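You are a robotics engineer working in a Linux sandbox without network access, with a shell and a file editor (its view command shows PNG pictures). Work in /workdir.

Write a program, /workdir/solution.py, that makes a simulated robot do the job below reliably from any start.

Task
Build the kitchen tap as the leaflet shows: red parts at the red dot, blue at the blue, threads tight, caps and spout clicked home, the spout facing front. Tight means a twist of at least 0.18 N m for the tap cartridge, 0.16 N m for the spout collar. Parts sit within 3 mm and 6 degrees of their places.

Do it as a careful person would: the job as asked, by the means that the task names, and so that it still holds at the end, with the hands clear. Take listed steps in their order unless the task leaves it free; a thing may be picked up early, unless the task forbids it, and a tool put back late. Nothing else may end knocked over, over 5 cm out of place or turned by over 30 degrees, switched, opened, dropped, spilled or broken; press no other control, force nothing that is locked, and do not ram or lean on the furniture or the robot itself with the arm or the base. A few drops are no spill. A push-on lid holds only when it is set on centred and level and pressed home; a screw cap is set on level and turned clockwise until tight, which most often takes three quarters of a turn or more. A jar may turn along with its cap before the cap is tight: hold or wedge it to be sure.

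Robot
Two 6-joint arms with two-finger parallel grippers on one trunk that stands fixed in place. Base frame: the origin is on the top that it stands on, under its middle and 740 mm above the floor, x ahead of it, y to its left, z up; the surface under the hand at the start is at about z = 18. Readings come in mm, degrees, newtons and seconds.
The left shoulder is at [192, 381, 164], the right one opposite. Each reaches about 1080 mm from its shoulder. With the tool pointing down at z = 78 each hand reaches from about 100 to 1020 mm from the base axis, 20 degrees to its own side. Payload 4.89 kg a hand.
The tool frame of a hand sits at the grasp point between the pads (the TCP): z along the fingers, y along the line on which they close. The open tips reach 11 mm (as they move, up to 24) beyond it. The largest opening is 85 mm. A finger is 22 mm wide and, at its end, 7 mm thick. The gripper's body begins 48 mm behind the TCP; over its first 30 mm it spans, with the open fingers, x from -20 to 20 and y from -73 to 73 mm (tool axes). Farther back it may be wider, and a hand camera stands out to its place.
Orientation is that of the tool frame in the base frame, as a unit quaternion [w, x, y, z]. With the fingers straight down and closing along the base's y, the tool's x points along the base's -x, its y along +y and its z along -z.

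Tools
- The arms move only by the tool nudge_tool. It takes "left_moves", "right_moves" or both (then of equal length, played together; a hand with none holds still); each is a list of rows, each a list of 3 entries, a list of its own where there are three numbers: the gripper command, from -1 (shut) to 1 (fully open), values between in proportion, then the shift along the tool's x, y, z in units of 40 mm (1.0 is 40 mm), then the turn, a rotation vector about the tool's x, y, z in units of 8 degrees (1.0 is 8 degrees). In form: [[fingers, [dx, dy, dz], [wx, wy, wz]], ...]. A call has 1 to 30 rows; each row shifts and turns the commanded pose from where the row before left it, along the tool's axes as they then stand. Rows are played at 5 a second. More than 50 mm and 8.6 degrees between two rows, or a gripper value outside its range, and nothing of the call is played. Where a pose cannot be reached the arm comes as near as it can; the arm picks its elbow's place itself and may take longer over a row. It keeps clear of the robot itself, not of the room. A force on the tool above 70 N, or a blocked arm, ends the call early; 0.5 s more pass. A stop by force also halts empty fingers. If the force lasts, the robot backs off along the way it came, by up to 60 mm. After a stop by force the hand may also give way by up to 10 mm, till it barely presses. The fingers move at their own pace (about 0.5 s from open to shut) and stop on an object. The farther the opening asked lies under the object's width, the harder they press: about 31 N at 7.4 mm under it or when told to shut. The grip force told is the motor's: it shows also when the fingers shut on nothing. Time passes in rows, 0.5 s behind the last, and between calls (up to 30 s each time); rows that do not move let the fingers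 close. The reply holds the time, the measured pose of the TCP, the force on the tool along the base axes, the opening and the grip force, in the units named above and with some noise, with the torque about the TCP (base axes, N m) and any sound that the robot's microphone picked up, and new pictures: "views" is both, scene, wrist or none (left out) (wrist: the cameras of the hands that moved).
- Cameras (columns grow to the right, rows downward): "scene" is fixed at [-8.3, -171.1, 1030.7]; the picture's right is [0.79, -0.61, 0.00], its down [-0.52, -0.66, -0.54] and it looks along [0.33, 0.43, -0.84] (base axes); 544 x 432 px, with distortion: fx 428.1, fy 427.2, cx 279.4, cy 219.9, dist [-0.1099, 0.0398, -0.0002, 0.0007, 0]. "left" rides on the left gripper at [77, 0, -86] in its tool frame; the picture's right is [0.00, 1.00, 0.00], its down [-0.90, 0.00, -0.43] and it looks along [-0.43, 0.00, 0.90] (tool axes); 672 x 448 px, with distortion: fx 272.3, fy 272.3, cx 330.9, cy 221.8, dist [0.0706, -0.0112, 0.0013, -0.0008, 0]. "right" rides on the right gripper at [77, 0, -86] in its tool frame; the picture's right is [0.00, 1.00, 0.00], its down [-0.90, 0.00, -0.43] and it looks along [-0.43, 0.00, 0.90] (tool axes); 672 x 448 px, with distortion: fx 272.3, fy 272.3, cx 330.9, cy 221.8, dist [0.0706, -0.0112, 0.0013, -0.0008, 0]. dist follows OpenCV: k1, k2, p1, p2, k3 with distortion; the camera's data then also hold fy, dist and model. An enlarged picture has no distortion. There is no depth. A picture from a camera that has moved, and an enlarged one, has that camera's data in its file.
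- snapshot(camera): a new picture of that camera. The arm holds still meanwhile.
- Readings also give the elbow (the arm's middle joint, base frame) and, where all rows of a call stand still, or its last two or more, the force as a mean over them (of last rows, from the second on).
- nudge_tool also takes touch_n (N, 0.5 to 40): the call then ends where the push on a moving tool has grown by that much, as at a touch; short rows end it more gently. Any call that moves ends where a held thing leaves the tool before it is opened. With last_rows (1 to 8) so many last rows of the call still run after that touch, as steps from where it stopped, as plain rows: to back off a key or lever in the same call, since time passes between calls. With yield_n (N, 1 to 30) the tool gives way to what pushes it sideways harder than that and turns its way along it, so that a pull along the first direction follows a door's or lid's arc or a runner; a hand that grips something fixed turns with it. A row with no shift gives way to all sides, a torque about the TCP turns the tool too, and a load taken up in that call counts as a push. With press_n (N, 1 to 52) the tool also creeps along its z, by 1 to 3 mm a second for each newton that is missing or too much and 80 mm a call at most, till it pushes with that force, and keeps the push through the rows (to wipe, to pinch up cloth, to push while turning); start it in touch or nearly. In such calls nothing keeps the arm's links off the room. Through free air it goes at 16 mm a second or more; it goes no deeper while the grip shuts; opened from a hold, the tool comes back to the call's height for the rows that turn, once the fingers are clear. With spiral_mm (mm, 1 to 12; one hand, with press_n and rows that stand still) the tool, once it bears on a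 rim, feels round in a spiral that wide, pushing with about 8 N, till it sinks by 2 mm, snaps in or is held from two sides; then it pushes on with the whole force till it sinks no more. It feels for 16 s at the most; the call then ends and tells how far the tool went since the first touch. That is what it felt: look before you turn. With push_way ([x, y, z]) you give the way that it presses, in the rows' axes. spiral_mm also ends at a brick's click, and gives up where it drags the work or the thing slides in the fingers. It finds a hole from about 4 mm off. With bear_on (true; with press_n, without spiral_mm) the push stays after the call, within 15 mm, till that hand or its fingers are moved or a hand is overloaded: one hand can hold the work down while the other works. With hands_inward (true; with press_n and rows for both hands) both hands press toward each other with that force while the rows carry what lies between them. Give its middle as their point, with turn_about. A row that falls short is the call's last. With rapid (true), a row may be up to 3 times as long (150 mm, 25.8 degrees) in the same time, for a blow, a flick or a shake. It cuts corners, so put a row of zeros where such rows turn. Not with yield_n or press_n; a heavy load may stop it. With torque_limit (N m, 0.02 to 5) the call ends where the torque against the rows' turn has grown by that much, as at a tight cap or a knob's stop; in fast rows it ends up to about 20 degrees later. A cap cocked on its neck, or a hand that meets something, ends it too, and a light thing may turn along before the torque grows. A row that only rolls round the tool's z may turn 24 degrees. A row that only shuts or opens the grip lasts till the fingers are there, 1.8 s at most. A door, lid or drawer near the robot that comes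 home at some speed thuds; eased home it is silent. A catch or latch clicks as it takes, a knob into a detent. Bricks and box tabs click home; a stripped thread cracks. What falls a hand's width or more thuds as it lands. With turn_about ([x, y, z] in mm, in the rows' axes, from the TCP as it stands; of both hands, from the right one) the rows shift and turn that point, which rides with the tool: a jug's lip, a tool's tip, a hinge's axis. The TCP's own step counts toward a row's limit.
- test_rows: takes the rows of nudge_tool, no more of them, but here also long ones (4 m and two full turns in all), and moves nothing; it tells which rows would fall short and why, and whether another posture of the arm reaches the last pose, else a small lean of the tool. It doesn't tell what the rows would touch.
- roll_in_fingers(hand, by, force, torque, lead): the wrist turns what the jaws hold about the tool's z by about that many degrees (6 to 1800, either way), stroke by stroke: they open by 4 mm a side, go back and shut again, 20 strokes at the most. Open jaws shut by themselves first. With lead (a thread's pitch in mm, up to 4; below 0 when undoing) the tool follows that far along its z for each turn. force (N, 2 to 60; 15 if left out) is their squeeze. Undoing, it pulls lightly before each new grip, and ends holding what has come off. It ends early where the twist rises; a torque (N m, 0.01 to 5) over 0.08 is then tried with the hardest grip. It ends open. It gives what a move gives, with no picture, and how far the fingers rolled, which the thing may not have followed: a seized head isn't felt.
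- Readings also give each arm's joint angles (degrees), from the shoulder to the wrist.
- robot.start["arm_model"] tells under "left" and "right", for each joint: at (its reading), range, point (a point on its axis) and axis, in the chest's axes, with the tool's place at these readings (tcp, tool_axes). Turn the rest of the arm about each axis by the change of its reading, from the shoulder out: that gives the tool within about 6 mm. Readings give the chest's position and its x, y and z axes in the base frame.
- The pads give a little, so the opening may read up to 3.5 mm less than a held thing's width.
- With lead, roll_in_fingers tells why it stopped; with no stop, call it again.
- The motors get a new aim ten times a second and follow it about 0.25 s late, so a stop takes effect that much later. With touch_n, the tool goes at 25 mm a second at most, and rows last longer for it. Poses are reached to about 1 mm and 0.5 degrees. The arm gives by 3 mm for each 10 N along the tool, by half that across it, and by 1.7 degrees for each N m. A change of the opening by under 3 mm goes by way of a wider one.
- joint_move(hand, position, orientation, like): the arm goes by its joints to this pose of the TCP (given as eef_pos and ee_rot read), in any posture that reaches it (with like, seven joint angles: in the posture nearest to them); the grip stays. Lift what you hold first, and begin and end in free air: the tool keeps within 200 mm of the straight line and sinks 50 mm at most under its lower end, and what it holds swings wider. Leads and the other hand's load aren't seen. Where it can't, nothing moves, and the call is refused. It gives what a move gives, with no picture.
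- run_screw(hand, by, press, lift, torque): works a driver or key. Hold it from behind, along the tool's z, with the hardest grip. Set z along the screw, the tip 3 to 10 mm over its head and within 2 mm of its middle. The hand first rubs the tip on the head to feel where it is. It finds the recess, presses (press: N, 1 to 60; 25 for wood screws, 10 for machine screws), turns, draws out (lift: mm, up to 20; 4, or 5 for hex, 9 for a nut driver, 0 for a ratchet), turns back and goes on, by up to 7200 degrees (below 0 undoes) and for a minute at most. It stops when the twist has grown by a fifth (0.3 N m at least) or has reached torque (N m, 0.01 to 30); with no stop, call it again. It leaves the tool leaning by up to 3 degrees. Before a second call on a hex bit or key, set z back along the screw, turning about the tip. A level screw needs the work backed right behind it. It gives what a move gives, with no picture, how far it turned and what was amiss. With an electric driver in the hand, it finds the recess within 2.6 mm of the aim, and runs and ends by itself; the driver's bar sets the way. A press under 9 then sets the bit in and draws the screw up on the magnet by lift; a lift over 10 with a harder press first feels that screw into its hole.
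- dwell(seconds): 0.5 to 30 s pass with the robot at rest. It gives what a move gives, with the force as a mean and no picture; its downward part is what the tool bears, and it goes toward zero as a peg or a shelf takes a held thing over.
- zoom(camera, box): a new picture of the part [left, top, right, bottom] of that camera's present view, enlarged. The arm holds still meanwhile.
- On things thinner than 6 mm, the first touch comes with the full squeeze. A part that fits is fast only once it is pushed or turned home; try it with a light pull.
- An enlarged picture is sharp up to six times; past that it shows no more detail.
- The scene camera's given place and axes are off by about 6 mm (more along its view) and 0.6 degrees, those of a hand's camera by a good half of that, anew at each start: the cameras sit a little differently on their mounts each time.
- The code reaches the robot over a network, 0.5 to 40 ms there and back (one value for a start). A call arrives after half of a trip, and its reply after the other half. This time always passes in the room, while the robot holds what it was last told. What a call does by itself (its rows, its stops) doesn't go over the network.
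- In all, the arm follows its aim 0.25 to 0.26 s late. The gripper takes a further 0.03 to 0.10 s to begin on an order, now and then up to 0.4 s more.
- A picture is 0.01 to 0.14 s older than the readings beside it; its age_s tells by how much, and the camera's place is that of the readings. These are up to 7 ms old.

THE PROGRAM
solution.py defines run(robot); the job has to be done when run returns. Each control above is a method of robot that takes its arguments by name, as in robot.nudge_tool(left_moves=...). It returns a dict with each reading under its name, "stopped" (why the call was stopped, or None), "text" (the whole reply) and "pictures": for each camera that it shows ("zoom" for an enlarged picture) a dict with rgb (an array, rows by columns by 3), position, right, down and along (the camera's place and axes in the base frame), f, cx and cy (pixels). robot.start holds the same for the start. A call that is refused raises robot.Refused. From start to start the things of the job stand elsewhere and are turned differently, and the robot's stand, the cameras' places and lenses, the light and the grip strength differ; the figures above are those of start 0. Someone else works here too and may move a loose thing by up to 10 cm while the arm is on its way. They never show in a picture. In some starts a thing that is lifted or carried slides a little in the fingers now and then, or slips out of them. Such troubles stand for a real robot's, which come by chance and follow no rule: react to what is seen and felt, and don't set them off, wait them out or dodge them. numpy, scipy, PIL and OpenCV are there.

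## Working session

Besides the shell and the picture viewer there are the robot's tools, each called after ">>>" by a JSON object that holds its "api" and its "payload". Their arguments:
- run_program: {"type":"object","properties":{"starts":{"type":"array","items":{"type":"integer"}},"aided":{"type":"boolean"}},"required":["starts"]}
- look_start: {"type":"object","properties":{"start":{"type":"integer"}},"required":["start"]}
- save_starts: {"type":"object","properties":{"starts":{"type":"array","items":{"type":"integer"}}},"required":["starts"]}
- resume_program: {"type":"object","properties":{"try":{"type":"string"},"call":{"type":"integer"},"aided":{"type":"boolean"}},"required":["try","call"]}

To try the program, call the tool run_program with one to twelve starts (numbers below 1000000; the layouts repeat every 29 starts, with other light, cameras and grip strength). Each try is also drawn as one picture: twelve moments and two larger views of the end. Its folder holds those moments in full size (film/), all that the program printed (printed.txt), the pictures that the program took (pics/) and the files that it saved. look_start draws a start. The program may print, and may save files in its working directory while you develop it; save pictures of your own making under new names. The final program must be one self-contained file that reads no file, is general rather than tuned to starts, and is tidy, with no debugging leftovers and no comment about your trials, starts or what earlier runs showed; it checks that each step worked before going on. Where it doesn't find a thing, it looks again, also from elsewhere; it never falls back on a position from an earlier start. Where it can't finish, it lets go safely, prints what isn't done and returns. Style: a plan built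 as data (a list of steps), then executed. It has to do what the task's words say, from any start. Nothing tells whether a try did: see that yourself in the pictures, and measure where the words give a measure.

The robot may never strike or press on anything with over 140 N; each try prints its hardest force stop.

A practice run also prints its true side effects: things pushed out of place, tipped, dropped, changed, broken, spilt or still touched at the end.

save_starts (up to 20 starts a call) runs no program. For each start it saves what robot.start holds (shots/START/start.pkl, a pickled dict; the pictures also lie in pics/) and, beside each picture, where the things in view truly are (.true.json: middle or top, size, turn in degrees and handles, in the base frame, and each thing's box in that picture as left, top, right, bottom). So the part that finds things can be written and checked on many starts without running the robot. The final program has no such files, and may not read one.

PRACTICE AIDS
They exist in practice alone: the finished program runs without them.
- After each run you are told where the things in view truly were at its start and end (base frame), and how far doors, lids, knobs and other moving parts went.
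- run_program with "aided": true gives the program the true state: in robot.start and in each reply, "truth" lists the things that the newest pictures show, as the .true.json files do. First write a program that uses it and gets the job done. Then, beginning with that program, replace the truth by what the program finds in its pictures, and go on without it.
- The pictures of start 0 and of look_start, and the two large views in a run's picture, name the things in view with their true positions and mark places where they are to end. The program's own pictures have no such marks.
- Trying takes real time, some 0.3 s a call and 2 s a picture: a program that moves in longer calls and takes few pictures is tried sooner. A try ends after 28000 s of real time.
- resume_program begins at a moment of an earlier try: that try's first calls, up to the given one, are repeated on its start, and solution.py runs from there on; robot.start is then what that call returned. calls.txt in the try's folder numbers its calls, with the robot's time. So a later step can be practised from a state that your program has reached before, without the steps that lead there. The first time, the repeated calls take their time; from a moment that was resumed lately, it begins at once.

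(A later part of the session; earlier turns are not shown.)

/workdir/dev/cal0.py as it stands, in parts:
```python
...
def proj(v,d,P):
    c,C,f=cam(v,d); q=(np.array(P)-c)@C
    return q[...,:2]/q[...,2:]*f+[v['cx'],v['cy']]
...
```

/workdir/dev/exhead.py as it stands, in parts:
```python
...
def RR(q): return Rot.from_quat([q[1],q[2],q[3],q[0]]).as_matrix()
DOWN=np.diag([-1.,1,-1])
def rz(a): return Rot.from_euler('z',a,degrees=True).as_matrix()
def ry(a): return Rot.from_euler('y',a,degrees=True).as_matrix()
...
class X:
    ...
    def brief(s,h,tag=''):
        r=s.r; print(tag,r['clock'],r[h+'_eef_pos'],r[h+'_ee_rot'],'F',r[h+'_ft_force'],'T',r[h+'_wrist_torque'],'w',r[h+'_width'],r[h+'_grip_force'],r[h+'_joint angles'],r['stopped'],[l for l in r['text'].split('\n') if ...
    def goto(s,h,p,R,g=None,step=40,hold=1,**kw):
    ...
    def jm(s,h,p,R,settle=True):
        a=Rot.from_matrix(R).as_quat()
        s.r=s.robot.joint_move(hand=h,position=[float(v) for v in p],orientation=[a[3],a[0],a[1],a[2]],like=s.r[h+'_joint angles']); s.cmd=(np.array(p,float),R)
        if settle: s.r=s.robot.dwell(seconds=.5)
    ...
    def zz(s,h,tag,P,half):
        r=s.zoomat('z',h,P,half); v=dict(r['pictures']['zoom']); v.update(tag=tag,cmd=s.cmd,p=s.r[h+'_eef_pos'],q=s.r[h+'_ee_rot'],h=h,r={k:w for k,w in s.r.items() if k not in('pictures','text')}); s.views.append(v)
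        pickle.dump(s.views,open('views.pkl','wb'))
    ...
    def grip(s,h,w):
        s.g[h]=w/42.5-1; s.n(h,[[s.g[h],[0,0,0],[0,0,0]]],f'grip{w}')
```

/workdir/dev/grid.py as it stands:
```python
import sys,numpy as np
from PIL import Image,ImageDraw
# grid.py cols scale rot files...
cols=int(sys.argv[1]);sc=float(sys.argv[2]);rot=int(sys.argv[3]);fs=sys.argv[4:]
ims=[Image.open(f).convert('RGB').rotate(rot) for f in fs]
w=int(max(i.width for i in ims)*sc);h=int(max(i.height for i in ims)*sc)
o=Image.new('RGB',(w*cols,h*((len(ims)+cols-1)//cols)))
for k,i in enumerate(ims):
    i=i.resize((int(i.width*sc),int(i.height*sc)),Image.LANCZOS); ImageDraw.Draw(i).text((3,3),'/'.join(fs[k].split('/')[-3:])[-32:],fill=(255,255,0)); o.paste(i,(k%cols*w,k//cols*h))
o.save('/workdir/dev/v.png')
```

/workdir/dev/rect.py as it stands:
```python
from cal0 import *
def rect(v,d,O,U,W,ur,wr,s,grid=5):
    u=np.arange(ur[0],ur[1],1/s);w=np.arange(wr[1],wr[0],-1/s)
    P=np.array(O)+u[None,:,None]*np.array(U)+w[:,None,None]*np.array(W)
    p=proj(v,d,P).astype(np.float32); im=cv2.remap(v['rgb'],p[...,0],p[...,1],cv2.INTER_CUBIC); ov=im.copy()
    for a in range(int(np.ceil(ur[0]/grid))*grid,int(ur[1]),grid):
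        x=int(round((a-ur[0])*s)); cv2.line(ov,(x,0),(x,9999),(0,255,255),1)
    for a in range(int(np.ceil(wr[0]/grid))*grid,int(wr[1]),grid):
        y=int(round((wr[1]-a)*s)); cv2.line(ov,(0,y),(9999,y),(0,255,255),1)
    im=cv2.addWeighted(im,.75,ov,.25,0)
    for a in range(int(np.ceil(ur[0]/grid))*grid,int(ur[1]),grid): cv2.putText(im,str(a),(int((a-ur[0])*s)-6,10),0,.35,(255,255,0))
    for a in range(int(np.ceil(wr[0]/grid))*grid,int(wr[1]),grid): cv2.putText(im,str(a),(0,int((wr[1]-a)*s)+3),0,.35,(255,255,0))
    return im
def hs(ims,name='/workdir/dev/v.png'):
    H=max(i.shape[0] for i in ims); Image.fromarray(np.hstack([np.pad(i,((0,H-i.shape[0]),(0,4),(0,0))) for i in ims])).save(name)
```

View /workdir/dev/v.png

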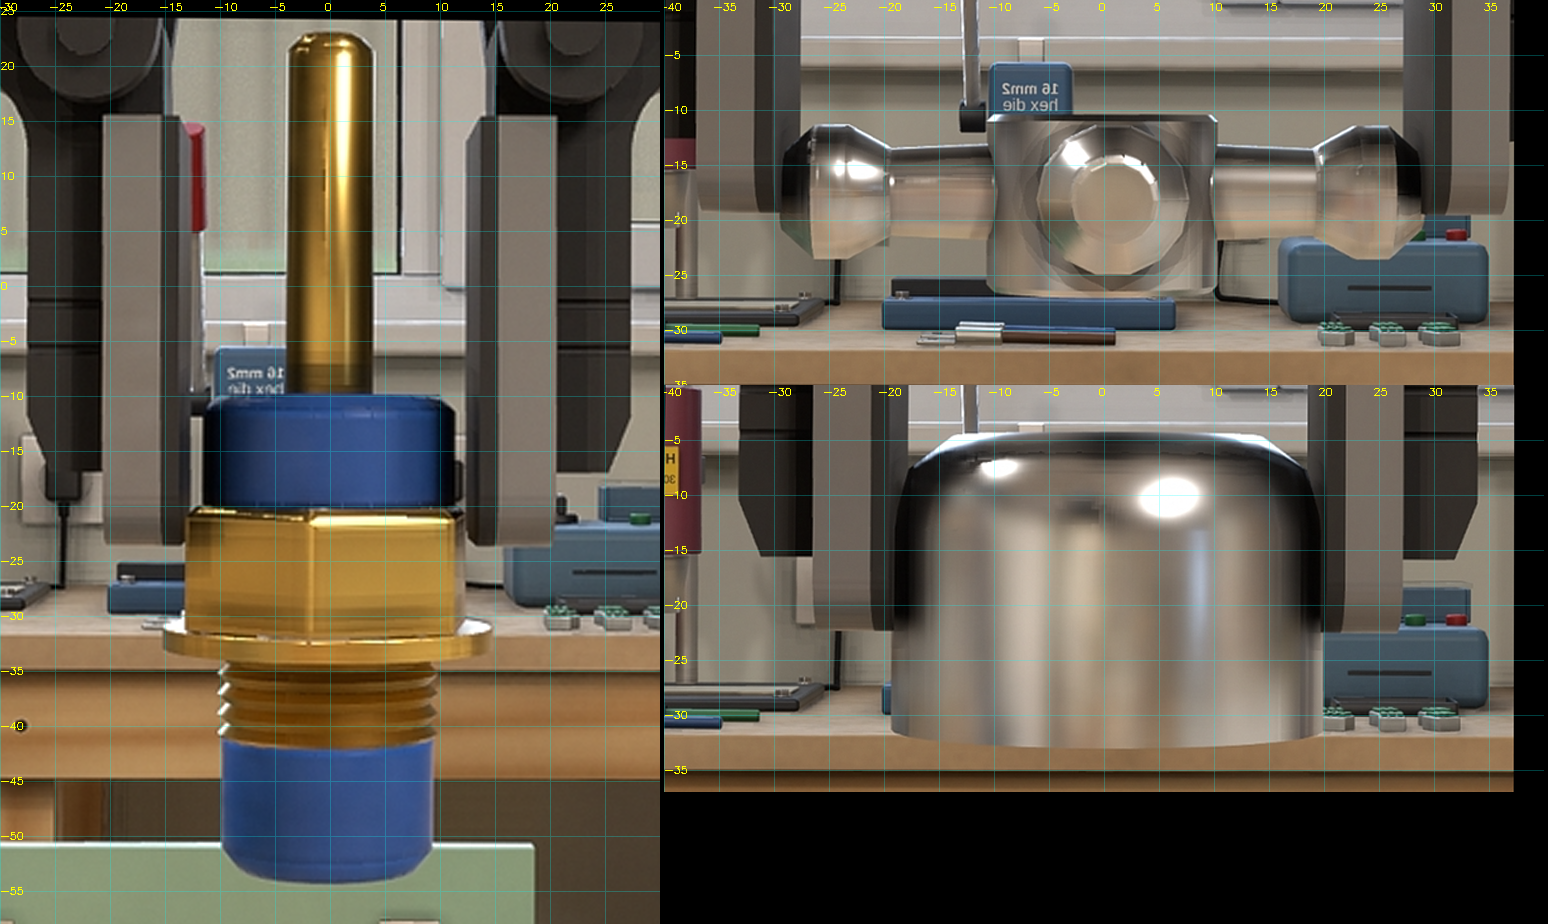

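```bash
cd /workdir/dev; cat > rz.py <<'E'
from rect import *
def rzmap(vs,ds,C,rr,zr,s=12):
    "evidence for circles (r,z) about a vertical axis"
    r=np.arange(rr[0],rr[1],1/s);z=np.arange(zr[1],zr[0],-1/s);acc=np.zeros((len(z),len(r)))
    for v,d,c in zip(vs,ds,C):
        im=cv2.GaussianBlur(v['rgb'].astype(np.float32),(0,0),.8);gx=cv2.Sobel(im,-1,1,0)/8;gy=cv2.Sobel(im,-1,0,1)/8
        for a in np.radians(np.arange(0,360,6)):
            e=np.array([np.cos(a),np.sin(a),0]);P=np.array([*c,0])+r[None,:,None]*e+z[:,None,None]*np.array([0,0,1.])
            p=proj(v,d,P);t=proj(v,d,P+[-e[1]*.1,e[0]*.1,0])-p;t/=np.linalg.norm(t,axis=2)[...,None];p=p.astype(np.float32)
            X=cv2.remap(gx,p,None,1);Y=cv2.remap(gy,p,None,1)
            n=np.linalg.norm(X*t[...,1:]-Y*t[...,:1],axis=2);tt=np.linalg.norm(X*t[...,:1]+Y*t[...,1:],axis=2)
            acc+=np.sqrt(np.maximum(n-3*tt,0))
    return acc/60/len(vs),r,z
def peaks(acc,r,z,n=10):
    from scipy.ndimage import maximum_filter
    i,j=np.nonzero(acc==maximum_filter(acc,7));o=np.argsort(-acc[i,j])[:n]
    return [(round(float(r[j[k]]),2),round(float(z[i[k]]),2),round(float(acc[i[k],j[k]]),1)) for k in o]
def centre(vs,d,c,rr,zr):
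    c=np.array(c,float)
    for st in (1.5,.7,.3,.15):
        for it in range(3):
            cs=[c+st*np.array(o) for o in [(0,0),(1,0),(-1,0),(0,1),(0,-1)]]
            k=np.argmax([(rzmap(vs,[d]*9,[q]*9,rr,zr,3)[0]**4).mean() for q in cs]);c=cs[k]
            if k==0:break
    return c
E
python3 - <<'E'
from rz import *
V=pickle.load(open('../runs/008_start0/views.pkl','rb'));d=np.load('cal0.npy')
ims=[]
for tag,c in [('port',[348,325.5]),('mid',[348,240.5])]:
    vs=[v for v in V if v['tag']==tag];c=centre(vs,d,c,(5,25),(80,110));a,r,z=rzmap(vs,[d]*9,[c]*9,(5,25),(65,115));print(tag,c,peaks(a,r,z,12))
    ims.append(cv2.cvtColor((a/a.max()*255).astype(np.uint8),cv2.COLOR_GRAY2RGB))
u=np.array([np.cos(np.radians(-40)),np.sin(np.radians(-40)),0])
ims.append(rect(V[16],d,[458,30,0],u,[0,0,1],(-30,150),(15,250),4,10))
ims.append(rect(V[17],d,[458,30,0],[.93,-.37,0],[0,0,1],(-25,25),(15,70),10))
hs(ims)
V=pickle.load(open('../runs/007_start0/views.pkl','rb'))
for tag,c,zr in [('collar',[246,267],(25,50)),('handle',[251,167],(25,50)),('shroud',[452,288],(40,58)),('cap',[249,317],(22,48))]:
    vs=[v for v in V if v['tag']==tag];c=centre(vs,d,c,(3,23),zr);a,r,z=rzmap(vs,[d]*9,[c]*9,(2,24),zr);print(tag,c,peaks(a,r,z,8))
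E
```

```text
port [347.45 325.5 ] [(10.42, 100.25, 3.7), (20.75, 102.33, 3.0), (11.5, 101.33, 2.8), (21.08, 102.0, 2.8), (16.5, 102.0, 2.5), (21.08, 101.42, 2.3), (17.33, 102.83, 2.2), (20.83, 100.33, 1.8), (16.92, 100.42, 1.8), (20.83, 77.83, 1.6), (20.17, 100.83, 1.6), (17.0, 103.83, 1.6)]
mid [347.6 240.5] [(10.92, 108.92, 3.3), (9.58, 107.17, 3.3), (15.58, 108.83, 3.2), (16.08, 108.33, 3.0), (21.75, 94.0, 2.9), (21.33, 94.92, 2.6), (21.42, 95.33, 2.6), (16.33, 106.08, 2.0), (16.58, 107.17, 2.0), (16.58, 104.08, 1.9), (16.58, 102.58, 1.9), (16.58, 103.5, 1.9)]
collar [245.2 267.7] [(9.67, 44.0, 4.9), (20.75, 45.67, 4.7), (11.25, 45.5, 4.2), (9.5, 43.17, 4.1), (21.25, 44.42, 3.7), (9.75, 42.17, 3.5), (21.75, 43.5, 3.4), (10.17, 42.92, 2.8)]
handle [250.85 168.35] [(9.83, 43.42, 4.1), (4.75, 43.42, 4.0), (10.33, 42.17, 3.3), (3.0, 46.25, 1.5), (2.67, 45.5, 1.3), (3.5, 46.5, 1.3), (4.42, 28.58, 1.2), (7.5, 36.83, 1.1)]
shroud [451.3 288.4] [(4.17, 52.42, 4.6), (4.5, 53.33, 4.4), (4.58, 51.08, 3.6), (5.42, 54.0, 3.1), (5.17, 54.92, 2.7), (3.67, 53.5, 1.9), (3.58, 51.25, 1.9), (15.5, 52.75, 1.5)]
cap [248.7  317.15] [(9.58, 42.75, 4.1), (10.33, 40.92, 3.4), (10.33, 30.92, 1.7), (10.42, 27.92, 1.6), (10.58, 28.5, 1.6), (10.17, 27.17, 1.5), (12.58, 35.33, 1.4), (12.25, 36.25, 1.4)]
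```

View /workdir/dev/v.png

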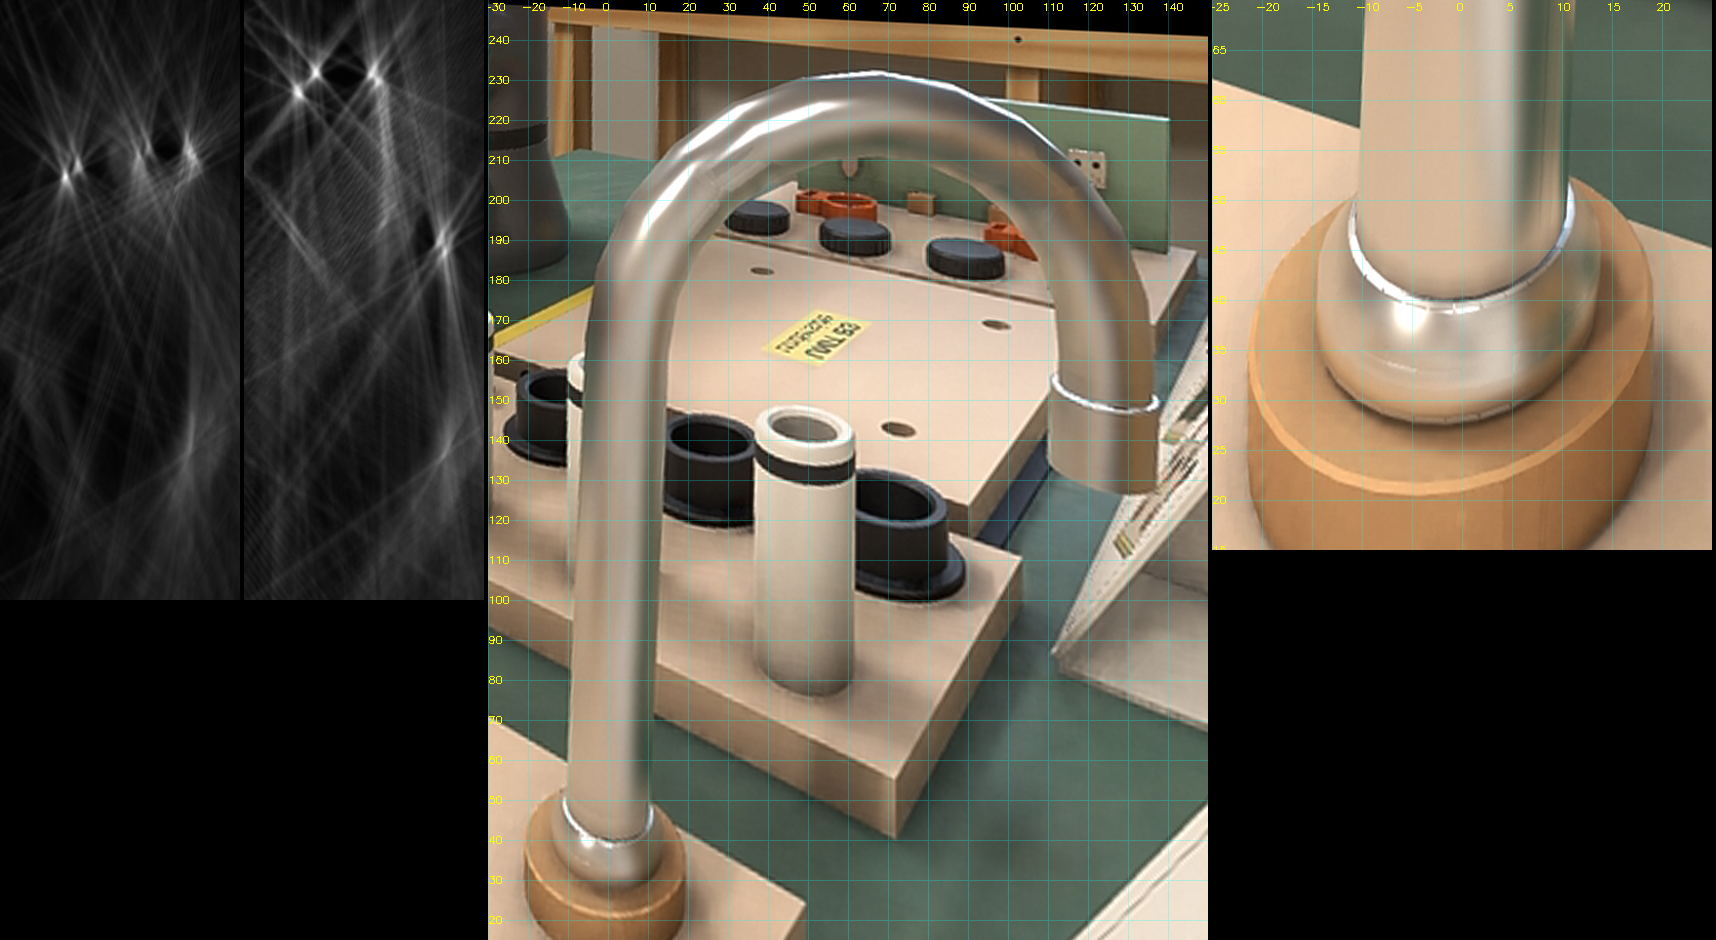

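```bash
cd /workdir
cp dev/exhead.py solution.py; cat >> solution.py <<'E'
def ext(w): return np.sqrt(57.5**2-(w/2-5.7)**2)-33
def run(robot):
    x=X(robot);h='right'
    x.jm('left',[-300,760,400],rz(140)@DOWN,False); x.brief('left')
    def still(n): return [[x.g[h],[0,0,0],[0,0,0]]]*n
    def pick(P,tip,w,yaw,name):
        R=rz(yaw)@DOWN; z=tip+ext(w)
        x.jm(h,[*P,230],R,False); x.grip(h,w+9); x.jm(h,[*P,z+50],R,False); x.jm(h,[*P,z],R); x.grip(h,0)
        x.goto(h,[*P,230],R); x.cmd=None; x.zz(h,name,np.array([*P,210]),30)
    def press(tag,n,f,**kw):
        x.n(h,still(n),tag,press_n=f,**kw)
    def leave(w,name):
        x.grip(h,w); p=np.array(x.r[h+'_eef_pos']); x.goto(h,p+[0,0,60],RR(x.r[h+'_ee_rot'])); x.zz(h,name+'_done',p-[0,0,25],35)
        print([(t['name'],t['centre'],t['yaw'],t['tilt']) for t in robot.snapshot(camera=h)['truth'] if abs(t['centre'][0]-348)<10 and t['centre'][2]>70])
        x.jm(h,[p[0],p[1],240],RR(x.r[h+'_ee_rot']),False)
    B=[348,155];M=[348,240]
    pick([233,45],35.6,32,-60,'washer')
    x.jm(h,[*B,102+ext(32)+4],DOWN); press('washer',5,4); press('washer',5,4); leave(40,'washer')
    pick([222,-16],34,23,0,'cart')
    x.jm(h,[*B,103+34+ext(23)+4],DOWN); press('cart',10,6); press('cart',5,6)
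    x.r=robot.roll_in_fingers(hand=h,by=1800,lead=2,torque=.26); x.brief(h,'roll')
    x.r=robot.roll_in_fingers(hand=h,by=720,lead=2,torque=.26); x.brief(h,'roll')
    leave(34,'cart')
    pick([426,181],34,39,0,'shroud')
    x.jm(h,[*B,159+8+ext(39)+6],DOWN); press('shroud',5,8,spiral_mm=3); press('shroud',10,6); leave(48,'shroud')
    pick([251,167],30,58,-2,'handle')
    x.jm(h,[*B,159+4+ext(58)+6],rz(45)@DOWN); press('handle',5,8,spiral_mm=3); press('handle',10,6); leave(66,'handle')
    pick([219,70],30,21,0,'cap')
    x.jm(h,[*B,159+4+ext(21)+6],DOWN); press('cap',5,8,spiral_mm=3); press('cap',10,15); press('cap',10,25); leave(30,'cap')
    pick([246,267],32,43,80,'collar')
    x.jm(h,[*M,230],rz(90)@DOWN)
    x.jm(h,[*M,107.5+6+ext(43)+4],rz(90)@DOWN); press('collar',10,6); press('collar',5,6)
    x.r=robot.roll_in_fingers(hand=h,by=1800,lead=2,torque=.24); x.brief(h,'roll')
    leave(52,'collar')
E
```

```text
(no output)
```

>>> {"api": "run_program", "payload": {"starts": [0], "aided": true}}

```text
start 0: the program ran to its end; ended at 300 s after 109 calls; force stops 1, the hardest at 70 N; side effects: none; picture: runs/009_start0/film.png
truly, at the start (base frame, mm): fibre washer middle [233.0, 435.0, 37.0], turned -90.0 degrees; valve shroud middle [452.0, 288.0, 39.0], turned 159.0 degrees; cross handle middle [427.0, 418.0, 34.0], turned 19.0 degrees; fibre washer middle [233.0, 45.0, 37.0], turned -90.0 degrees; valve shroud middle [426.0, 181.0, 39.0], turned -15.0 degrees; cross handle middle [251.0, 167.0, 34.0], turned 88.0 degrees; tap cartridge middle [138.0, 273.0, 38.0], turned 28.0 degrees; index cap middle [249.0, 317.0, 34.0], turned 86.0 degrees; tap cartridge middle [222.0, -16.0, 38.0], turned 97.0 degrees; index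 cap middle [219.0, 70.0, 34.0], turned -177.0 degrees; spout collar middle [246.0, 267.0, 35.0], turned 8.0 degrees; tap spout middle [506.0, -11.0, 119.0], turned 50.0 degrees; orange t-shirt middle [171.0, 755.0, 19.0], its own corners (two of the hem, then the upper outer ends) [[242.0, 801.0, 2.0], [261.0, 790.0, 2.0], [208.0, 705.0, 1.0], [234.0, 707.0, 2.0]], the middle of its top edge [75.0, 744.0, 21.0], 23% lying open; leg tube middle [383.0, -95.0, 58.0], turned -90.0 degrees; leg tube middle [458.0, -95.0, 58.0], turned -90.0 degrees; leg tube middle [308.0, -95.0, 58.0], turned -90.0 degrees
truly, at the end (base frame, mm): fibre washer middle [233.0, 435.0, 37.0], turned -90.0 degrees; valve shroud middle [452.0, 288.0, 39.0], turned 159.0 degrees; cross handle middle [427.0, 418.0, 34.0], turned 19.0 degrees; fibre washer middle [246.0, 73.0, 28.0], turned -105.0 degrees; valve shroud middle [348.0, 154.0, 117.0], turned -15.0 degrees; cross handle middle [348.0, 155.0, 138.0], turned 135.0 degrees; tap cartridge middle [138.0, 273.0, 38.0], turned 28.0 degrees; index cap middle [249.0, 317.0, 34.0], turned 86.0 degrees; index cap middle [348.0, 155.0, 154.0], turned -175.0 degrees; spout collar middle [348.0, 240.0, 105.0], turned 8.0 degrees; tap spout middle [506.0, -11.0, 119.0], turned 50.0 degrees; tap leaflet middle [612.0, 265.0, 133.0], turned -90.0 degrees; leg tube middle [383.0, -95.0, 58.0], turned -90.0 degrees; leg tube middle [308.0, -95.0, 58.0], turned -90.0 degrees; leg tube middle [233.0, -95.0, 58.0], turned -90.0 degrees
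, 99.0, 0), ('index cap', [348.0, 155.0, 154.0], -175.0, 0)]
grip52 221.2 [245.7, 267.5, 229.6] [-0.001, -0.644, 0.765, -0.001] F [-0.2, -0.5, -0.2] T [0.02, 0.02, 0.02] w 52.2 0.0 [64.1, 30.0, 0.0, 68.8, 98.7, 90.1, -16.0] None ["right joints allow a turn about the tool's z of: [190.0, -160.0]", 'stops so far: 1, the hardest at 70 N']
grip0 225.4 [245.7, 267.1, 54.5] [-0.001, -0.644, 0.765, -0.001] F [0.1, -0.2, -0.2] T [0.0, 0.01, 0.0] w 40.7 30.8 [64.0, 38.2, 0.0, 82.7, 120.8, 90.0, -16.1] None ["right joints allow a turn about the tool's z of: [190.0, -160.0]", 'stops so far: 1, the hardest at 70 N']
[246. 267. 230.] 227.1 [246.7, 265.9, 231.9] [0.001, -0.64, 0.768, 0.0] F [0.1, -0.3, -1.1] T [0.03, 0.0, 0.01] w 40.7 30.5 [63.9, 29.6, 0.0, 69.1, 98.9, 90.0, -15.7] None ["right joints allow a turn about the tool's z of: [190.0, -160.0]", 'stops so far: 1, the hardest at 70 N']
collar 234.0 [347.9, 239.9, 128.7] [0.001, 0.707, -0.707, 0.001] F [-0.4, 0.1, 4.7] T [-0.05, 0.02, 0.0] w 40.7 29.9 [55.7, 34.8, 0.0, 76.5, 111.2, 90.1, -34.3] None ["right joints allow a turn about the tool's z of: [210.0, -140.0]", 'stops so far: 1, the hardest at 70 N']
collar 235.5 [347.9, 239.9, 128.7] [0.001, 0.707, -0.707, 0.001] F [-1.5, -1.4, 6.1] T [-0.08, 0.0, -0.05] w 40.7 30.8 [55.7, 34.8, 0.0, 76.5, 111.2, 90.1, -34.3] None ["right joints allow a turn about the tool's z of: [210.0, -140.0]", 'stops so far: 1, the hardest at 70 N']
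roll 296.8 [348.0, 239.6, 125.1] [-0.001, 0.766, 0.642, 0.001] F [0.4, -0.8, -0.3] T [0.03, 0.03, 0.01] w 61.2 0.0 [55.7, 34.8, 0.0, 77.0, 111.9, 89.9, 155.7] None ['stops so far: 1, the hardest at 70 N', 'fingers rolled: 1090.0', 'strokes: 7']
grip52 297.7 [348.0, 239.6, 125.1] [-0.001, 0.766, 0.642, 0.001] F [0.4, 0.1, 0.1] T [0.0, 0.01, 0.0] w 52.3 0.1 [55.7, 34.9, 0.0, 77.0, 111.9, 89.9, 155.7] None ["right joints allow a turn about the tool's z of: [20.0, -330.0]", 'stops so far: 1, the hardest at 70 N']
[348.  239.6 185.1] 298.8 [346.8, 239.4, 186.3] [-0.001, 0.766, 0.642, 0.001] F [0.5, -0.4, -0.1] T [0.02, 0.02, -0.03] w 52.3 0.1 [55.7, 32.1, 0.0, 72.0, 104.3, 89.9, 155.8] None ["right joints allow a turn about the tool's z of: [20.0, -330.0]", 'stops so far: 1, the hardest at 70 N']
[('valve shroud', [348.0, 154.0, 117.0], -15.0, 0), ('cross handle', [348.0, 155.0, 138.0], 135.0, 0), ('tap cartridge', [348.0, 155.0, 121.0], 99.0, 0), ('index cap', [348.0, 155.0, 154.0], -175.0, 0), ('spout collar', [348.0, 240.0, 105.0], 8.0, 0)]
```

```bash
cd /workdir; sed -E 's/\[[-0-9., ]+\] F/F/; s/\[[-0-9., ]+\] (None|[a-z])/\1/; s/"right joints allow[^"]*",? ?//; s/.stops so far[^N]*N.,? ?//' runs/009_start0/printed.txt | grep -v '^\[[0-9]' | head -44| cut -c1-330; python3 - <<'E'
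import pickle
from PIL import Image
V=pickle.load(open('runs/009_start0/views.pkl','rb'))
for i,v in enumerate(V): Image.fromarray(v['rgb']).save(f'/tmp/v{i}.png')
E
python3 dev/grid.py 4 0.65 180 /tmp/v{0,1,2,3,4,5,6,7,8,9,10,11}.png
```

```text
 2.4 [-300.3, 760.0, 399.9] F [0.1, 0.5, 0.0] T w 85.2 0.1 [-152.5, -1.6, 0.0, 83.8, 82.2, 89.8, -12.5] None []
grip41 5.6 [233.2, 44.6, 229.7] F [-0.1, -0.5, 0.5] T w 41.6 0.1 [53.9, 0.4, 0.0, 107.1, 107.6, 90.1, 114.1] None []
grip0 9.9 [233.0, 45.2, 63.8] F [-1.9, -1.2, 10.5] T w 8.5 30.4 [54.1, 12.9, 0.0, 121.3, 134.8, 90.2, 114.2] None []
washer 16.1 [328.6, 138.1, 153.1] F [-0.2, -0.8, 3.1] T w 3.2 25.9 [51.7, 21.0, 0.0, 93.8, 113.9, 89.8, 62.3] None []
washer 17.7 [328.6, 138.2, 153.1] F [-0.5, -0.2, 6.0] T w 3.2 25.9 [51.7, 21.0, 0.0, 93.8, 113.9, 89.8, 62.3] None []
grip40 19.0 [328.6, 138.1, 153.1] F [0.0, 0.0, 0.1] T w 39.9 0.1 [51.7, 21.0, 0.0, 93.7, 113.8, 89.8, 62.3] None []
[]
grip32 24.7 [221.6, -16.0, 229.6] F [-0.6, -0.6, 0.2] T w 32.1 0.0 [50.2, -8.3, 0.0, 115.0, 106.7, 89.9, 50.3] None []
grip0 28.6 [221.8, -16.1, 58.1] F [0.6, -0.8, 0.5] T w 22.7 31.0 [50.1, 6.2, 0.0, 130.6, 136.8, 89.9, 50.2] None []
cart 35.5 [348.0, 155.0, 148.5] F [-0.8, -2.1, 7.3] T w 22.7 30.5 [51.3, 23.9, 0.0, 90.5, 114.4, 89.9, 51.4] None []
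cart 37.0 [348.0, 155.0, 148.5] F [-1.6, -0.4, 3.8] T w 22.7 30.8 [51.3, 23.9, 0.0, 90.5, 114.4, 89.9, 51.4] None []
roll 103.2 [347.8, 154.1, 143.8] F [0.2, 0.4, 0.4] T w 34.8 0.0 [51.6, 24.2, 0.0, 90.7, 114.7, 90.7, 151.8] None ['fingers rolled: 1180.0', 'strokes: 8']
roll 143.2 [347.5, 155.6, 142.2] F [0.2, -0.6, 0.3] T w 34.8 0.0 [51.8, 24.3, 0.0, 90.9, 115.4, 90.9, -58.8] the twist at the wrist rose to the torque asked for ['fingers rolled: 260.0', 'strokes: 5', 'stopped: the twist at the wrist rose to the torque asked for']
grip34 143.9 [347.5, 155.6, 142.2] F [-0.4, -0.7, 0.5] T w 34.8 0.1 [51.8, 24.3, 0.0, 90.9, 115.4, 90.9, -58.8] None []
[('tap cartridge', [348.0, 155.0, 121.0], 99.0, 0)]
grip48 149.7 [426.6, 180.8, 229.9] F [0.3, 0.4, 0.6] T w 49.0 0.1 [47.7, 28.8, 0.0, 70.7, 99.4, 90.2, 47.7] None []
grip0 154.1 [426.1, 180.7, 56.7] F [0.3, 0.1, 0.6] T w 38.8 30.3 [47.7, 37.1, 0.0, 84.3, 121.4, 90.1, 47.7] None []
shroud 165.7 [347.7, 154.3, 133.8] F [-0.1, 1.1, 0.0] T w 38.8 30.7 [51.3, 24.4, 0.0, 92.3, 117.3, 89.8, 51.7] stopped in row 5 (right hand): it sank and bears again, or is held from two sides; the commanded pose is now the measured one ['the right tool went since the first touch: [-0.5, -1.1, -0.2]', 'stopped in row 5 (right ha
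shroud 168.2 [347.8, 154.3, 133.8] F [-0.7, -0.9, 4.5] T w 38.8 30.9 [51.3, 24.4, 0.0, 92.3, 117.3, 89.9, 51.7] None []
grip48 169.5 [347.8, 154.3, 133.7] F [-0.6, 0.3, 0.5] T w 47.7 0.1 [51.3, 24.4, 0.0, 92.3, 117.2, 89.9, 51.7] None []
[('valve shroud', [348.0, 154.0, 117.0], -15.0, 0), ('tap cartridge', [348.0, 155.0, 121.0], 99.0, 0)]
grip67 173.4 [250.6, 167.0, 230.3] F [0.3, 0.4, 0.3] T w 66.7 0.1 [59.5, 16.8, 0.0, 87.7, 104.6, 90.1, 61.5] None []
grip0 177.7 [250.8, 167.2, 49.6] F [0.4, -0.5, 0.4] T w 58.0 30.4 [59.5, 27.9, 0.0, 101.3, 129.3, 90.1, 61.5] None []
handle 189.0 [347.9, 154.0, 153.3] F [0.2, 0.7, 0.8] T w 58.0 30.6 [51.2, 23.2, 0.0, 90.9, 114.8, 89.6, 6.2] stopped in row 5 (right hand): it sank and bears again, or is held from two sides; the commanded pose is now the measured one ['the right tool went since the first touch: [-0.4, -1.0, 0.0]', 'stopped in row 5 (right hand)
handle 191.5 [347.9, 154.1, 153.3] F [-1.1, -0.7, 4.9] T w 58.0 30.8 [51.2, 23.2, 0.0, 90.9, 114.8, 89.7, 6.2] None []
grip66 192.9 [347.9, 154.0, 153.2] F [0.5, 0.1, -0.7] T w 65.7 0.1 [51.2, 23.3, 0.0, 90.9, 114.7, 89.7, 6.2] None []
[('valve shroud', [348.0, 154.0, 117.0], -15.0, 0), ('cross handle', [348.0, 155.0, 138.0], 135.0, 0), ('tap cartridge', [348.0, 155.0, 121.0], 99.0, 0)]
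grip30 197.7 [218.9, 69.9, 229.7] F [0.4, 0.3, 0.1] T w 30.0 0.0 [57.0, 3.0, 0.0, 104.4, 107.6, 90.0, 57.2] None []
grip0 201.6 [219.1, 69.3, 61.9] F [-3.5, -6.8, 22.2] T w 19.9 30.8 [57.1, 15.5, 0.0, 117.8, 132.9, 90.5, 57.2] None []
cap 208.7 [348.0, 155.2, 182.6] F [0.1, 0.9, 0.7] T w 19.9 30.6 [51.4, 22.2, 0.0, 87.6, 109.7, 90.2, 51.3] stopped in row 5 (right hand): it sank and bears again, or is held from two sides; the commanded pose is now the measured one ['the right tool went since the first touch: [0.2, 0.3, -0.6]', 'heard: snap', 'stopped in row 5 
cap 211.2 [348.0, 155.2, 182.6] F [-1.7, -2.6, 15.1] T w 19.9 30.5 [51.4, 22.2, 0.0, 87.6, 109.8, 90.2, 51.4] None []
cap 213.7 [348.0, 155.3, 182.6] F [-5.1, -4.6, 26.6] T w 19.9 31.0 [51.5, 22.2, 0.0, 87.7, 109.9, 90.3, 51.4] None []
grip30 215.8 [348.5, 155.7, 182.3] F [-1.0, 0.3, -0.2] T w 30.5 0.1 [51.4, 22.4, 0.0, 87.4, 109.6, 90.2, 51.3] None []
[('valve shroud', [348.0, 154.0, 117.0], -15.0, 0), ('cross handle', [348.0, 155.0, 138.0], 135.0, 0), ('tap cartridge', [348.0, 155.0, 121.0], 99.0, 0), ('index cap', [348.0, 155.0, 154.0], -175.0, 0)]
grip52 221.2 [245.7, 267.5, 229.6] F [-0.2, -0.5, -0.2] T w 52.2 0.0 [64.1, 30.0, 0.0, 68.8, 98.7, 90.1, -16.0] None []
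grip0 225.4 [245.7, 267.1, 54.5] F [0.1, -0.2, -0.2] T w 40.7 30.8 [64.0, 38.2, 0.0, 82.7, 120.8, 90.0, -16.1] None []
collar 234.0 [347.9, 239.9, 128.7] F [-0.4, 0.1, 4.7] T w 40.7 29.9 [55.7, 34.8, 0.0, 76.5, 111.2, 90.1, -34.3] None []
collar 235.5 [347.9, 239.9, 128.7] F [-1.5, -1.4, 6.1] T w 40.7 30.8 [55.7, 34.8, 0.0, 76.5, 111.2, 90.1, -34.3] None []
roll 296.8 [348.0, 239.6, 125.1] F [0.4, -0.8, -0.3] T w 61.2 0.0 [55.7, 34.8, 0.0, 77.0, 111.9, 89.9, 155.7] None ['fingers rolled: 1090.0', 'strokes: 7']
grip52 297.7 [348.0, 239.6, 125.1] F [0.4, 0.1, 0.1] T w 52.3 0.1 [55.7, 34.9, 0.0, 77.0, 111.9, 89.9, 155.7] None []
[('valve shroud', [348.0, 154.0, 117.0], -15.0, 0), ('cross handle', [348.0, 155.0, 138.0], 135.0, 0), ('tap cartridge', [348.0, 155.0, 121.0], 99.0, 0), ('index cap', [348.0, 155.0, 154.0], -175.0, 0), ('spout collar', [348.0, 240.0, 105.0], 8.0, 0)]
```

View /workdir/dev/v.png

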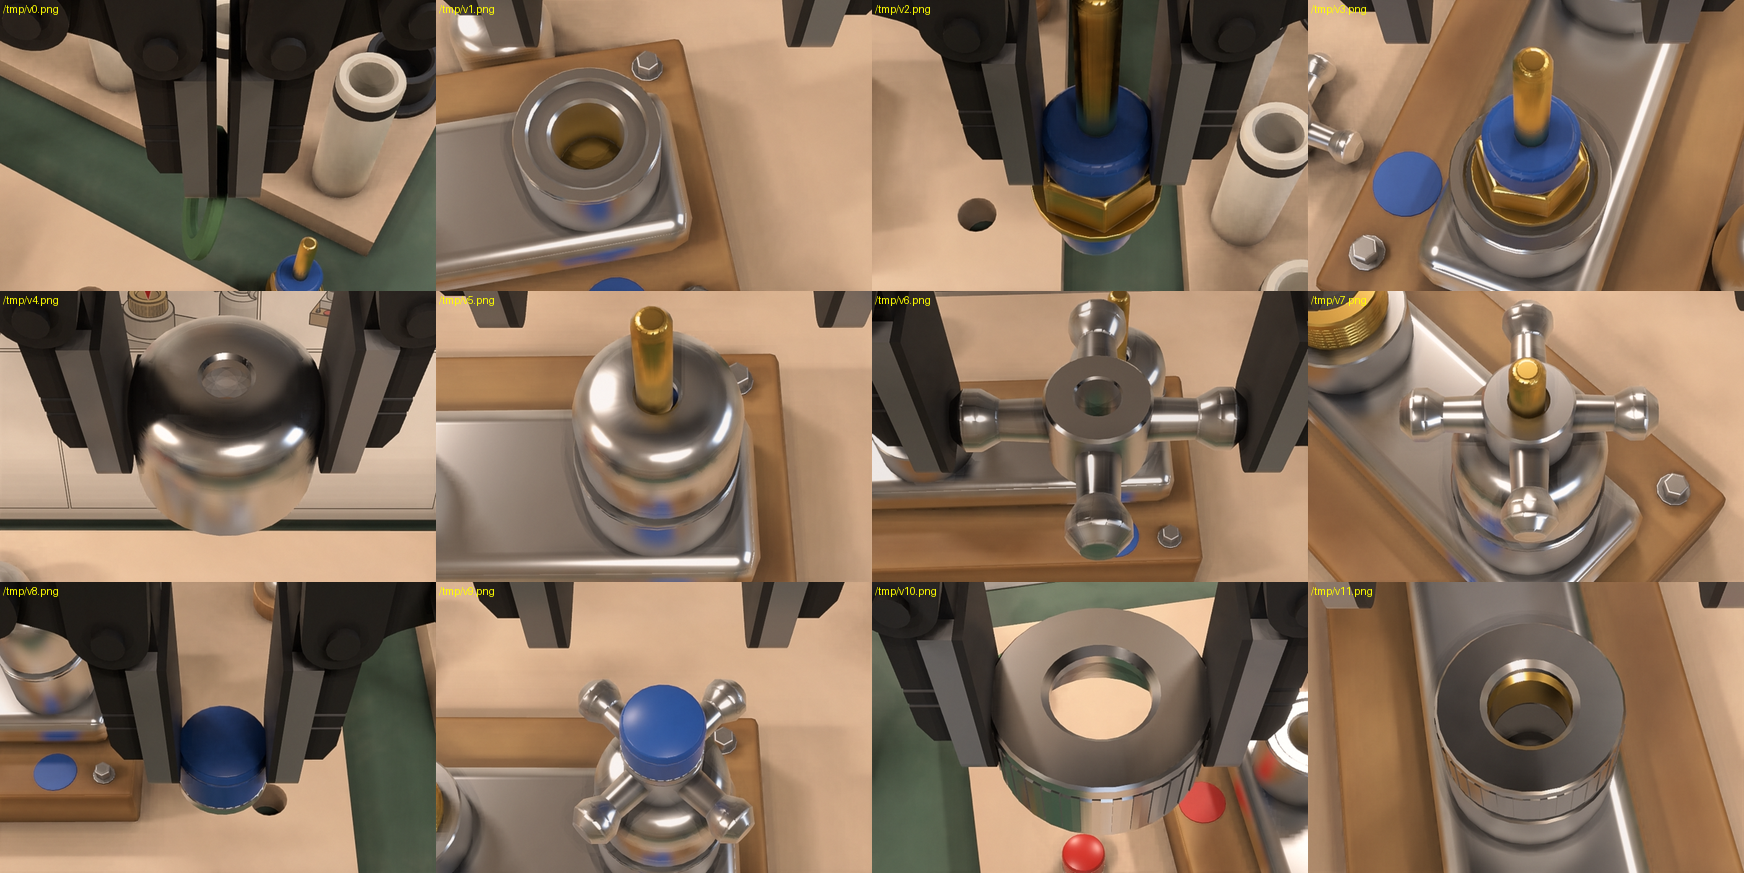

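```bash
cd /workdir
cp dev/exhead.py solution.py; cat >> solution.py <<'E'
def ext(w): return np.sqrt(57.5**2-(w/2-5.7)**2)-33
def run(robot):
    x=X(robot);h='right'
    def still(n): return [[x.g[h],[0,0,0],[0,0,0]]]*n
    def press(tag,n,f,**kw): x.n(h,still(n),tag,press_n=f,**kw)
    def tr(): print([(t['name'],t['centre'],t['yaw'],t['tilt']) for t in robot.snapshot(camera=h)['truth'] if 'spout' in t['name']])
    M=[348,240]; x.g[h]=.23
    x.jm(h,[*M,230],rz(90)@DOWN); x.jm(h,[*M,124.5],rz(90)@DOWN)
    x.r=robot.roll_in_fingers(hand=h,by=900,lead=1.5,torque=.24); x.brief(h,'roll')
    x.jm(h,[*M,300],RR(x.r[h+'_ee_rot'])); tr()
    x.jm(h,[*M,330],DOWN)
    S=rz(-40)@ry(2); F=np.array([456.5,31,38])
    R=S@DOWN; P=F+S@[6,0,160]
    x.grip(h,40); x.jm(h,P+[0,0,90],R); x.zz(h,'a',P+[0,0,0],100); x.jm(h,P,R); x.grip(h,0); x.zz(h,'b',P+[0,0,-60],100)
    x.goto(h,P+S[:,2]*45,R,step=5); x.jm(h,P+[0,0,180],rz(-40)@DOWN); tr()
    x.jm(h,[348-6,240,380],rz(70)@DOWN)
    x.jm(h,[348-6,240,320],rz(180)@DOWN); tr(); x.zz(h,'c',[348,240,250],100);  x.zz(h,'d',[348,240,120],40)
    press('spout',10,6); press('spout',10,15); press('spout',10,25); tr()
    x.grip(h,40); x.jm(h,[342,240,380],rz(180)@DOWN); tr(); x.zz(h,'e',[348,240,120],50)
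E
tail -2 runs/009_start0/calls.txt
```

```text
108 299.0 s snapshot
109 299.8 s joint_move
```

>>> {"api": "resume_program", "payload": {"try": "runs/009_start0", "call": 109, "aided": true}}

```text
start 0: the program ran to its end; ended at 368 s after 38 calls; force stops 1, the hardest at 70 N; side effects: none; picture: runs/010_start0/film.png
truly, at the start (base frame, mm): fibre washer middle [233.0, 435.0, 37.0], turned -90.0 degrees; valve shroud middle [452.0, 288.0, 39.0], turned 159.0 degrees; cross handle middle [427.0, 418.0, 34.0], turned 19.0 degrees; fibre washer middle [233.0, 45.0, 37.0], turned -90.0 degrees; valve shroud middle [426.0, 181.0, 39.0], turned -15.0 degrees; cross handle middle [251.0, 167.0, 34.0], turned 88.0 degrees; tap cartridge middle [138.0, 273.0, 38.0], turned 28.0 degrees; index cap middle [249.0, 317.0, 34.0], turned 86.0 degrees; tap cartridge middle [222.0, -16.0, 38.0], turned 97.0 degrees; index cap middle [219.0, 70.0, 34.0], turned -177.0 degrees; spout collar middle [246.0, 267.0, 35.0], turned 8.0 degrees; tap spout middle [506.0, -11.0, 119.0], turned 50.0 degrees; orange t-shirt middle [171.0, 755.0, 19.0], its own corners (two of the hem, then the upper outer ends) [[242.0, 801.0, 2.0], [261.0, 790.0, 2.0], [208.0, 705.0, 1.0], [234.0, 707.0, 2.0]], the middle of its top edge [75.0, 744.0, 21.0], 23% lying open; leg tube middle [383.0, -95.0, 58.0], turned -90.0 degrees; leg tube middle [458.0, -95.0, 58.0], turned -90.0 degrees; leg tube middle [308.0, -95.0, 58.0], turned -90.0 degrees
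truly, at the end (base frame, mm): fibre washer middle [233.0, 435.0, 37.0], turned -90.0 degrees; valve shroud middle [452.0, 288.0, 39.0], turned 159.0 degrees; cross handle middle [427.0, 418.0, 34.0], turned 19.0 degrees; fibre washer middle [246.0, 73.0, 28.0], turned -105.0 degrees; valve shroud middle [348.0, 154.0, 117.0], turned -15.0 degrees; cross handle middle [348.0, 155.0, 138.0], turned 135.0 degrees; tap cartridge middle [138.0, 273.0, 38.0], turned 28.0 degrees; index cap middle [249.0, 317.0, 34.0], turned 86.0 degrees; index cap middle [348.0, 155.0, 154.0], turned -175.0 degrees; spout collar middle [348.0, 240.0, 103.0], turned 20.0 degrees; tap spout middle [289.0, 239.0, 195.0], turned -90.0 degrees; tap leaflet middle [612.0, 265.0, 133.0], turned -90.0 degrees
ped: the twist at the wrist rose to the torque asked for']
[('spout collar', [348.0, 240.0, 103.0], 20.0, 0), ('tap spout', [506.0, -11.0, 119.0], 50.0, 2)]
grip40 338.8 [347.8, 240.4, 329.8] [0.0, 0.001, 1.0, 0.002] F [0.3, 0.1, -0.6] T [0.01, 0.01, 0.01] w 40.0 0.1 [55.7, 30.8, 0.0, 53.0, 83.9, 89.9, 55.8] None ["right joints allow a turn about the tool's z of: [120.0, -230.0]", 'stops so far: 1, the hardest at 70 N']
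grip0 344.3 [465.1, 23.7, 197.5] [-0.016, 0.342, 0.94, 0.006] F [0.0, -0.3, 1.5] T [0.01, 0.04, -0.02] w 20.8 30.6 [33.9, 16.0, 0.0, 93.7, 109.2, 88.1, 73.9] None ["right joints allow a turn about the tool's z of: [100.0, -250.0]", 'stops so far: 1, the hardest at 70 N']
[466.57405267  22.54686612 242.66572256] 347.1 [465.8, 23.6, 242.9] [-0.018, 0.342, 0.939, 0.005] F [-0.7, -0.8, -1.8] T [0.07, 0.08, 0.0] w 20.8 30.4 [33.9, 14.3, 0.0, 88.9, 102.6, 88.0, 73.8] None ["right joints allow a turn about the tool's z of: [100.0, -240.0]", 'stops so far: 1, the hardest at 70 N']
[('spout collar', [348.0, 240.0, 103.0], 20.0, 0), ('tap spout', [508.0, -12.0, 301.0], 50.0, 0)]
[('spout collar', [348.0, 240.0, 103.0], 20.0, 0), ('tap spout', [286.0, 239.0, 243.0], -90.0, 1)]
spout 359.5 [342.3, 240.2, 296.6] [0.0, 1.0, 0.002, 0.001] F [0.8, 0.4, -2.5] T [-0.06, -0.24, 0.0] w 20.8 30.8 [56.1, 30.1, 0.0, 58.9, 89.0, 90.1, -124.0] None ["right joints allow a turn about the tool's z of: [300.0, -50.0]", 'stops so far: 1, the hardest at 70 N']
spout 362.0 [343.6, 240.0, 271.5] [-0.001, 1.0, 0.001, 0.0] F [4.4, 0.2, 10.9] T [-0.16, 0.05, 0.01] w 20.8 30.9 [56.0, 30.2, 0.0, 62.4, 92.7, 90.0, -124.1] None ["right joints allow a turn about the tool's z of: [300.0, -50.0]", 'heard: snap', 'stops so far: 1, the hardest at 70 N']
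spout 364.5 [343.6, 240.0, 271.5] [-0.003, 1.0, 0.001, 0.001] F [2.4, -2.4, 23.9] T [-0.19, 0.09, -0.01] w 20.8 30.6 [56.0, 30.1, 0.0, 62.7, 93.0, 89.9, -124.1] None ["right joints allow a turn about the tool's z of: [300.0, -50.0]", 'stops so far: 1, the hardest at 70 N']
[('spout collar', [348.0, 240.0, 103.0], 20.0, 0), ('tap spout', [288.0, 240.0, 195.0], -90.0, 1)]
grip40 366.3 [345.3, 240.0, 271.8] [-0.002, 1.0, 0.001, -0.001] F [0.3, 0.2, -0.3] T [0.0, -0.02, -0.01] w 40.4 0.0 [55.8, 30.3, 0.0, 62.3, 92.6, 89.8, -124.3] None ["right joints allow a turn about the tool's z of: [300.0, -50.0]", 'stops so far: 1, the hardest at 70 N']
[('spout collar', [348.0, 240.0, 103.0], 20.0, 0), ('tap spout', [289.0, 239.0, 195.0], -90.0, 0)]
```

```bash
cd /workdir; cp dev/exhead.py solution.py; cat >> solution.py <<'E'
import time
def ext(w): return np.sqrt(57.5**2-(w/2-5.7)**2)-33
def run(robot):
    t0=time.time()
    x=X(robot);h='right'
    x.brief=lambda h,tag='':print(tag,x.r[h+'_eef_pos'],x.r[h+'_ft_force'],x.r[h+'_width'],x.r[h+'_grip_force'],x.r['stopped'] or '',x.r.get('heard',''))
    k=int(robot.start['left_eef_pos'][0]); k={305:0,438:1}.get(k,2)
    x.jm('left',[-300,760,400],rz(140)@DOWN,False)
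    def still(n): return [[x.g[h],[0,0,0],[0,0,0]]]*n
    for P,B,(tip,ask) in zip([[233,45],[233,435]],[[348,155],[348,325]],[[(33,29),(35,29)],[(34,29),(35.6,29.5)],[(33,0),(34.5,27)]][k]):
        R=rz(-60 if P[1]<100 else 80)@DOWN; z=tip+ext(32); print('tip',tip,ask)
        x.jm(h,[*P,200],R,False); x.grip(h,40); x.jm(h,[*P,z+30],R,False); x.jm(h,[*P,z],R); x.zz(h,'w',[*P,37],25); x.grip(h,ask)
        x.jm(h,[*P,z+20],R,False);x.jm(h,[*P,170],R,False);x.jm(h,[*B,170],R,False)
        x.jm(h,[*B,102+ext(32)+4],R); x.zz(h,'w',[*B,108],25); x.n(h,still(5),'press',press_n=3); x.grip(h,40); x.jm(h,[*B,170],R); x.zz(h,'w',[*B,102],25)
    print('real',t0,time.time())
E
```

```text
(no output)
```

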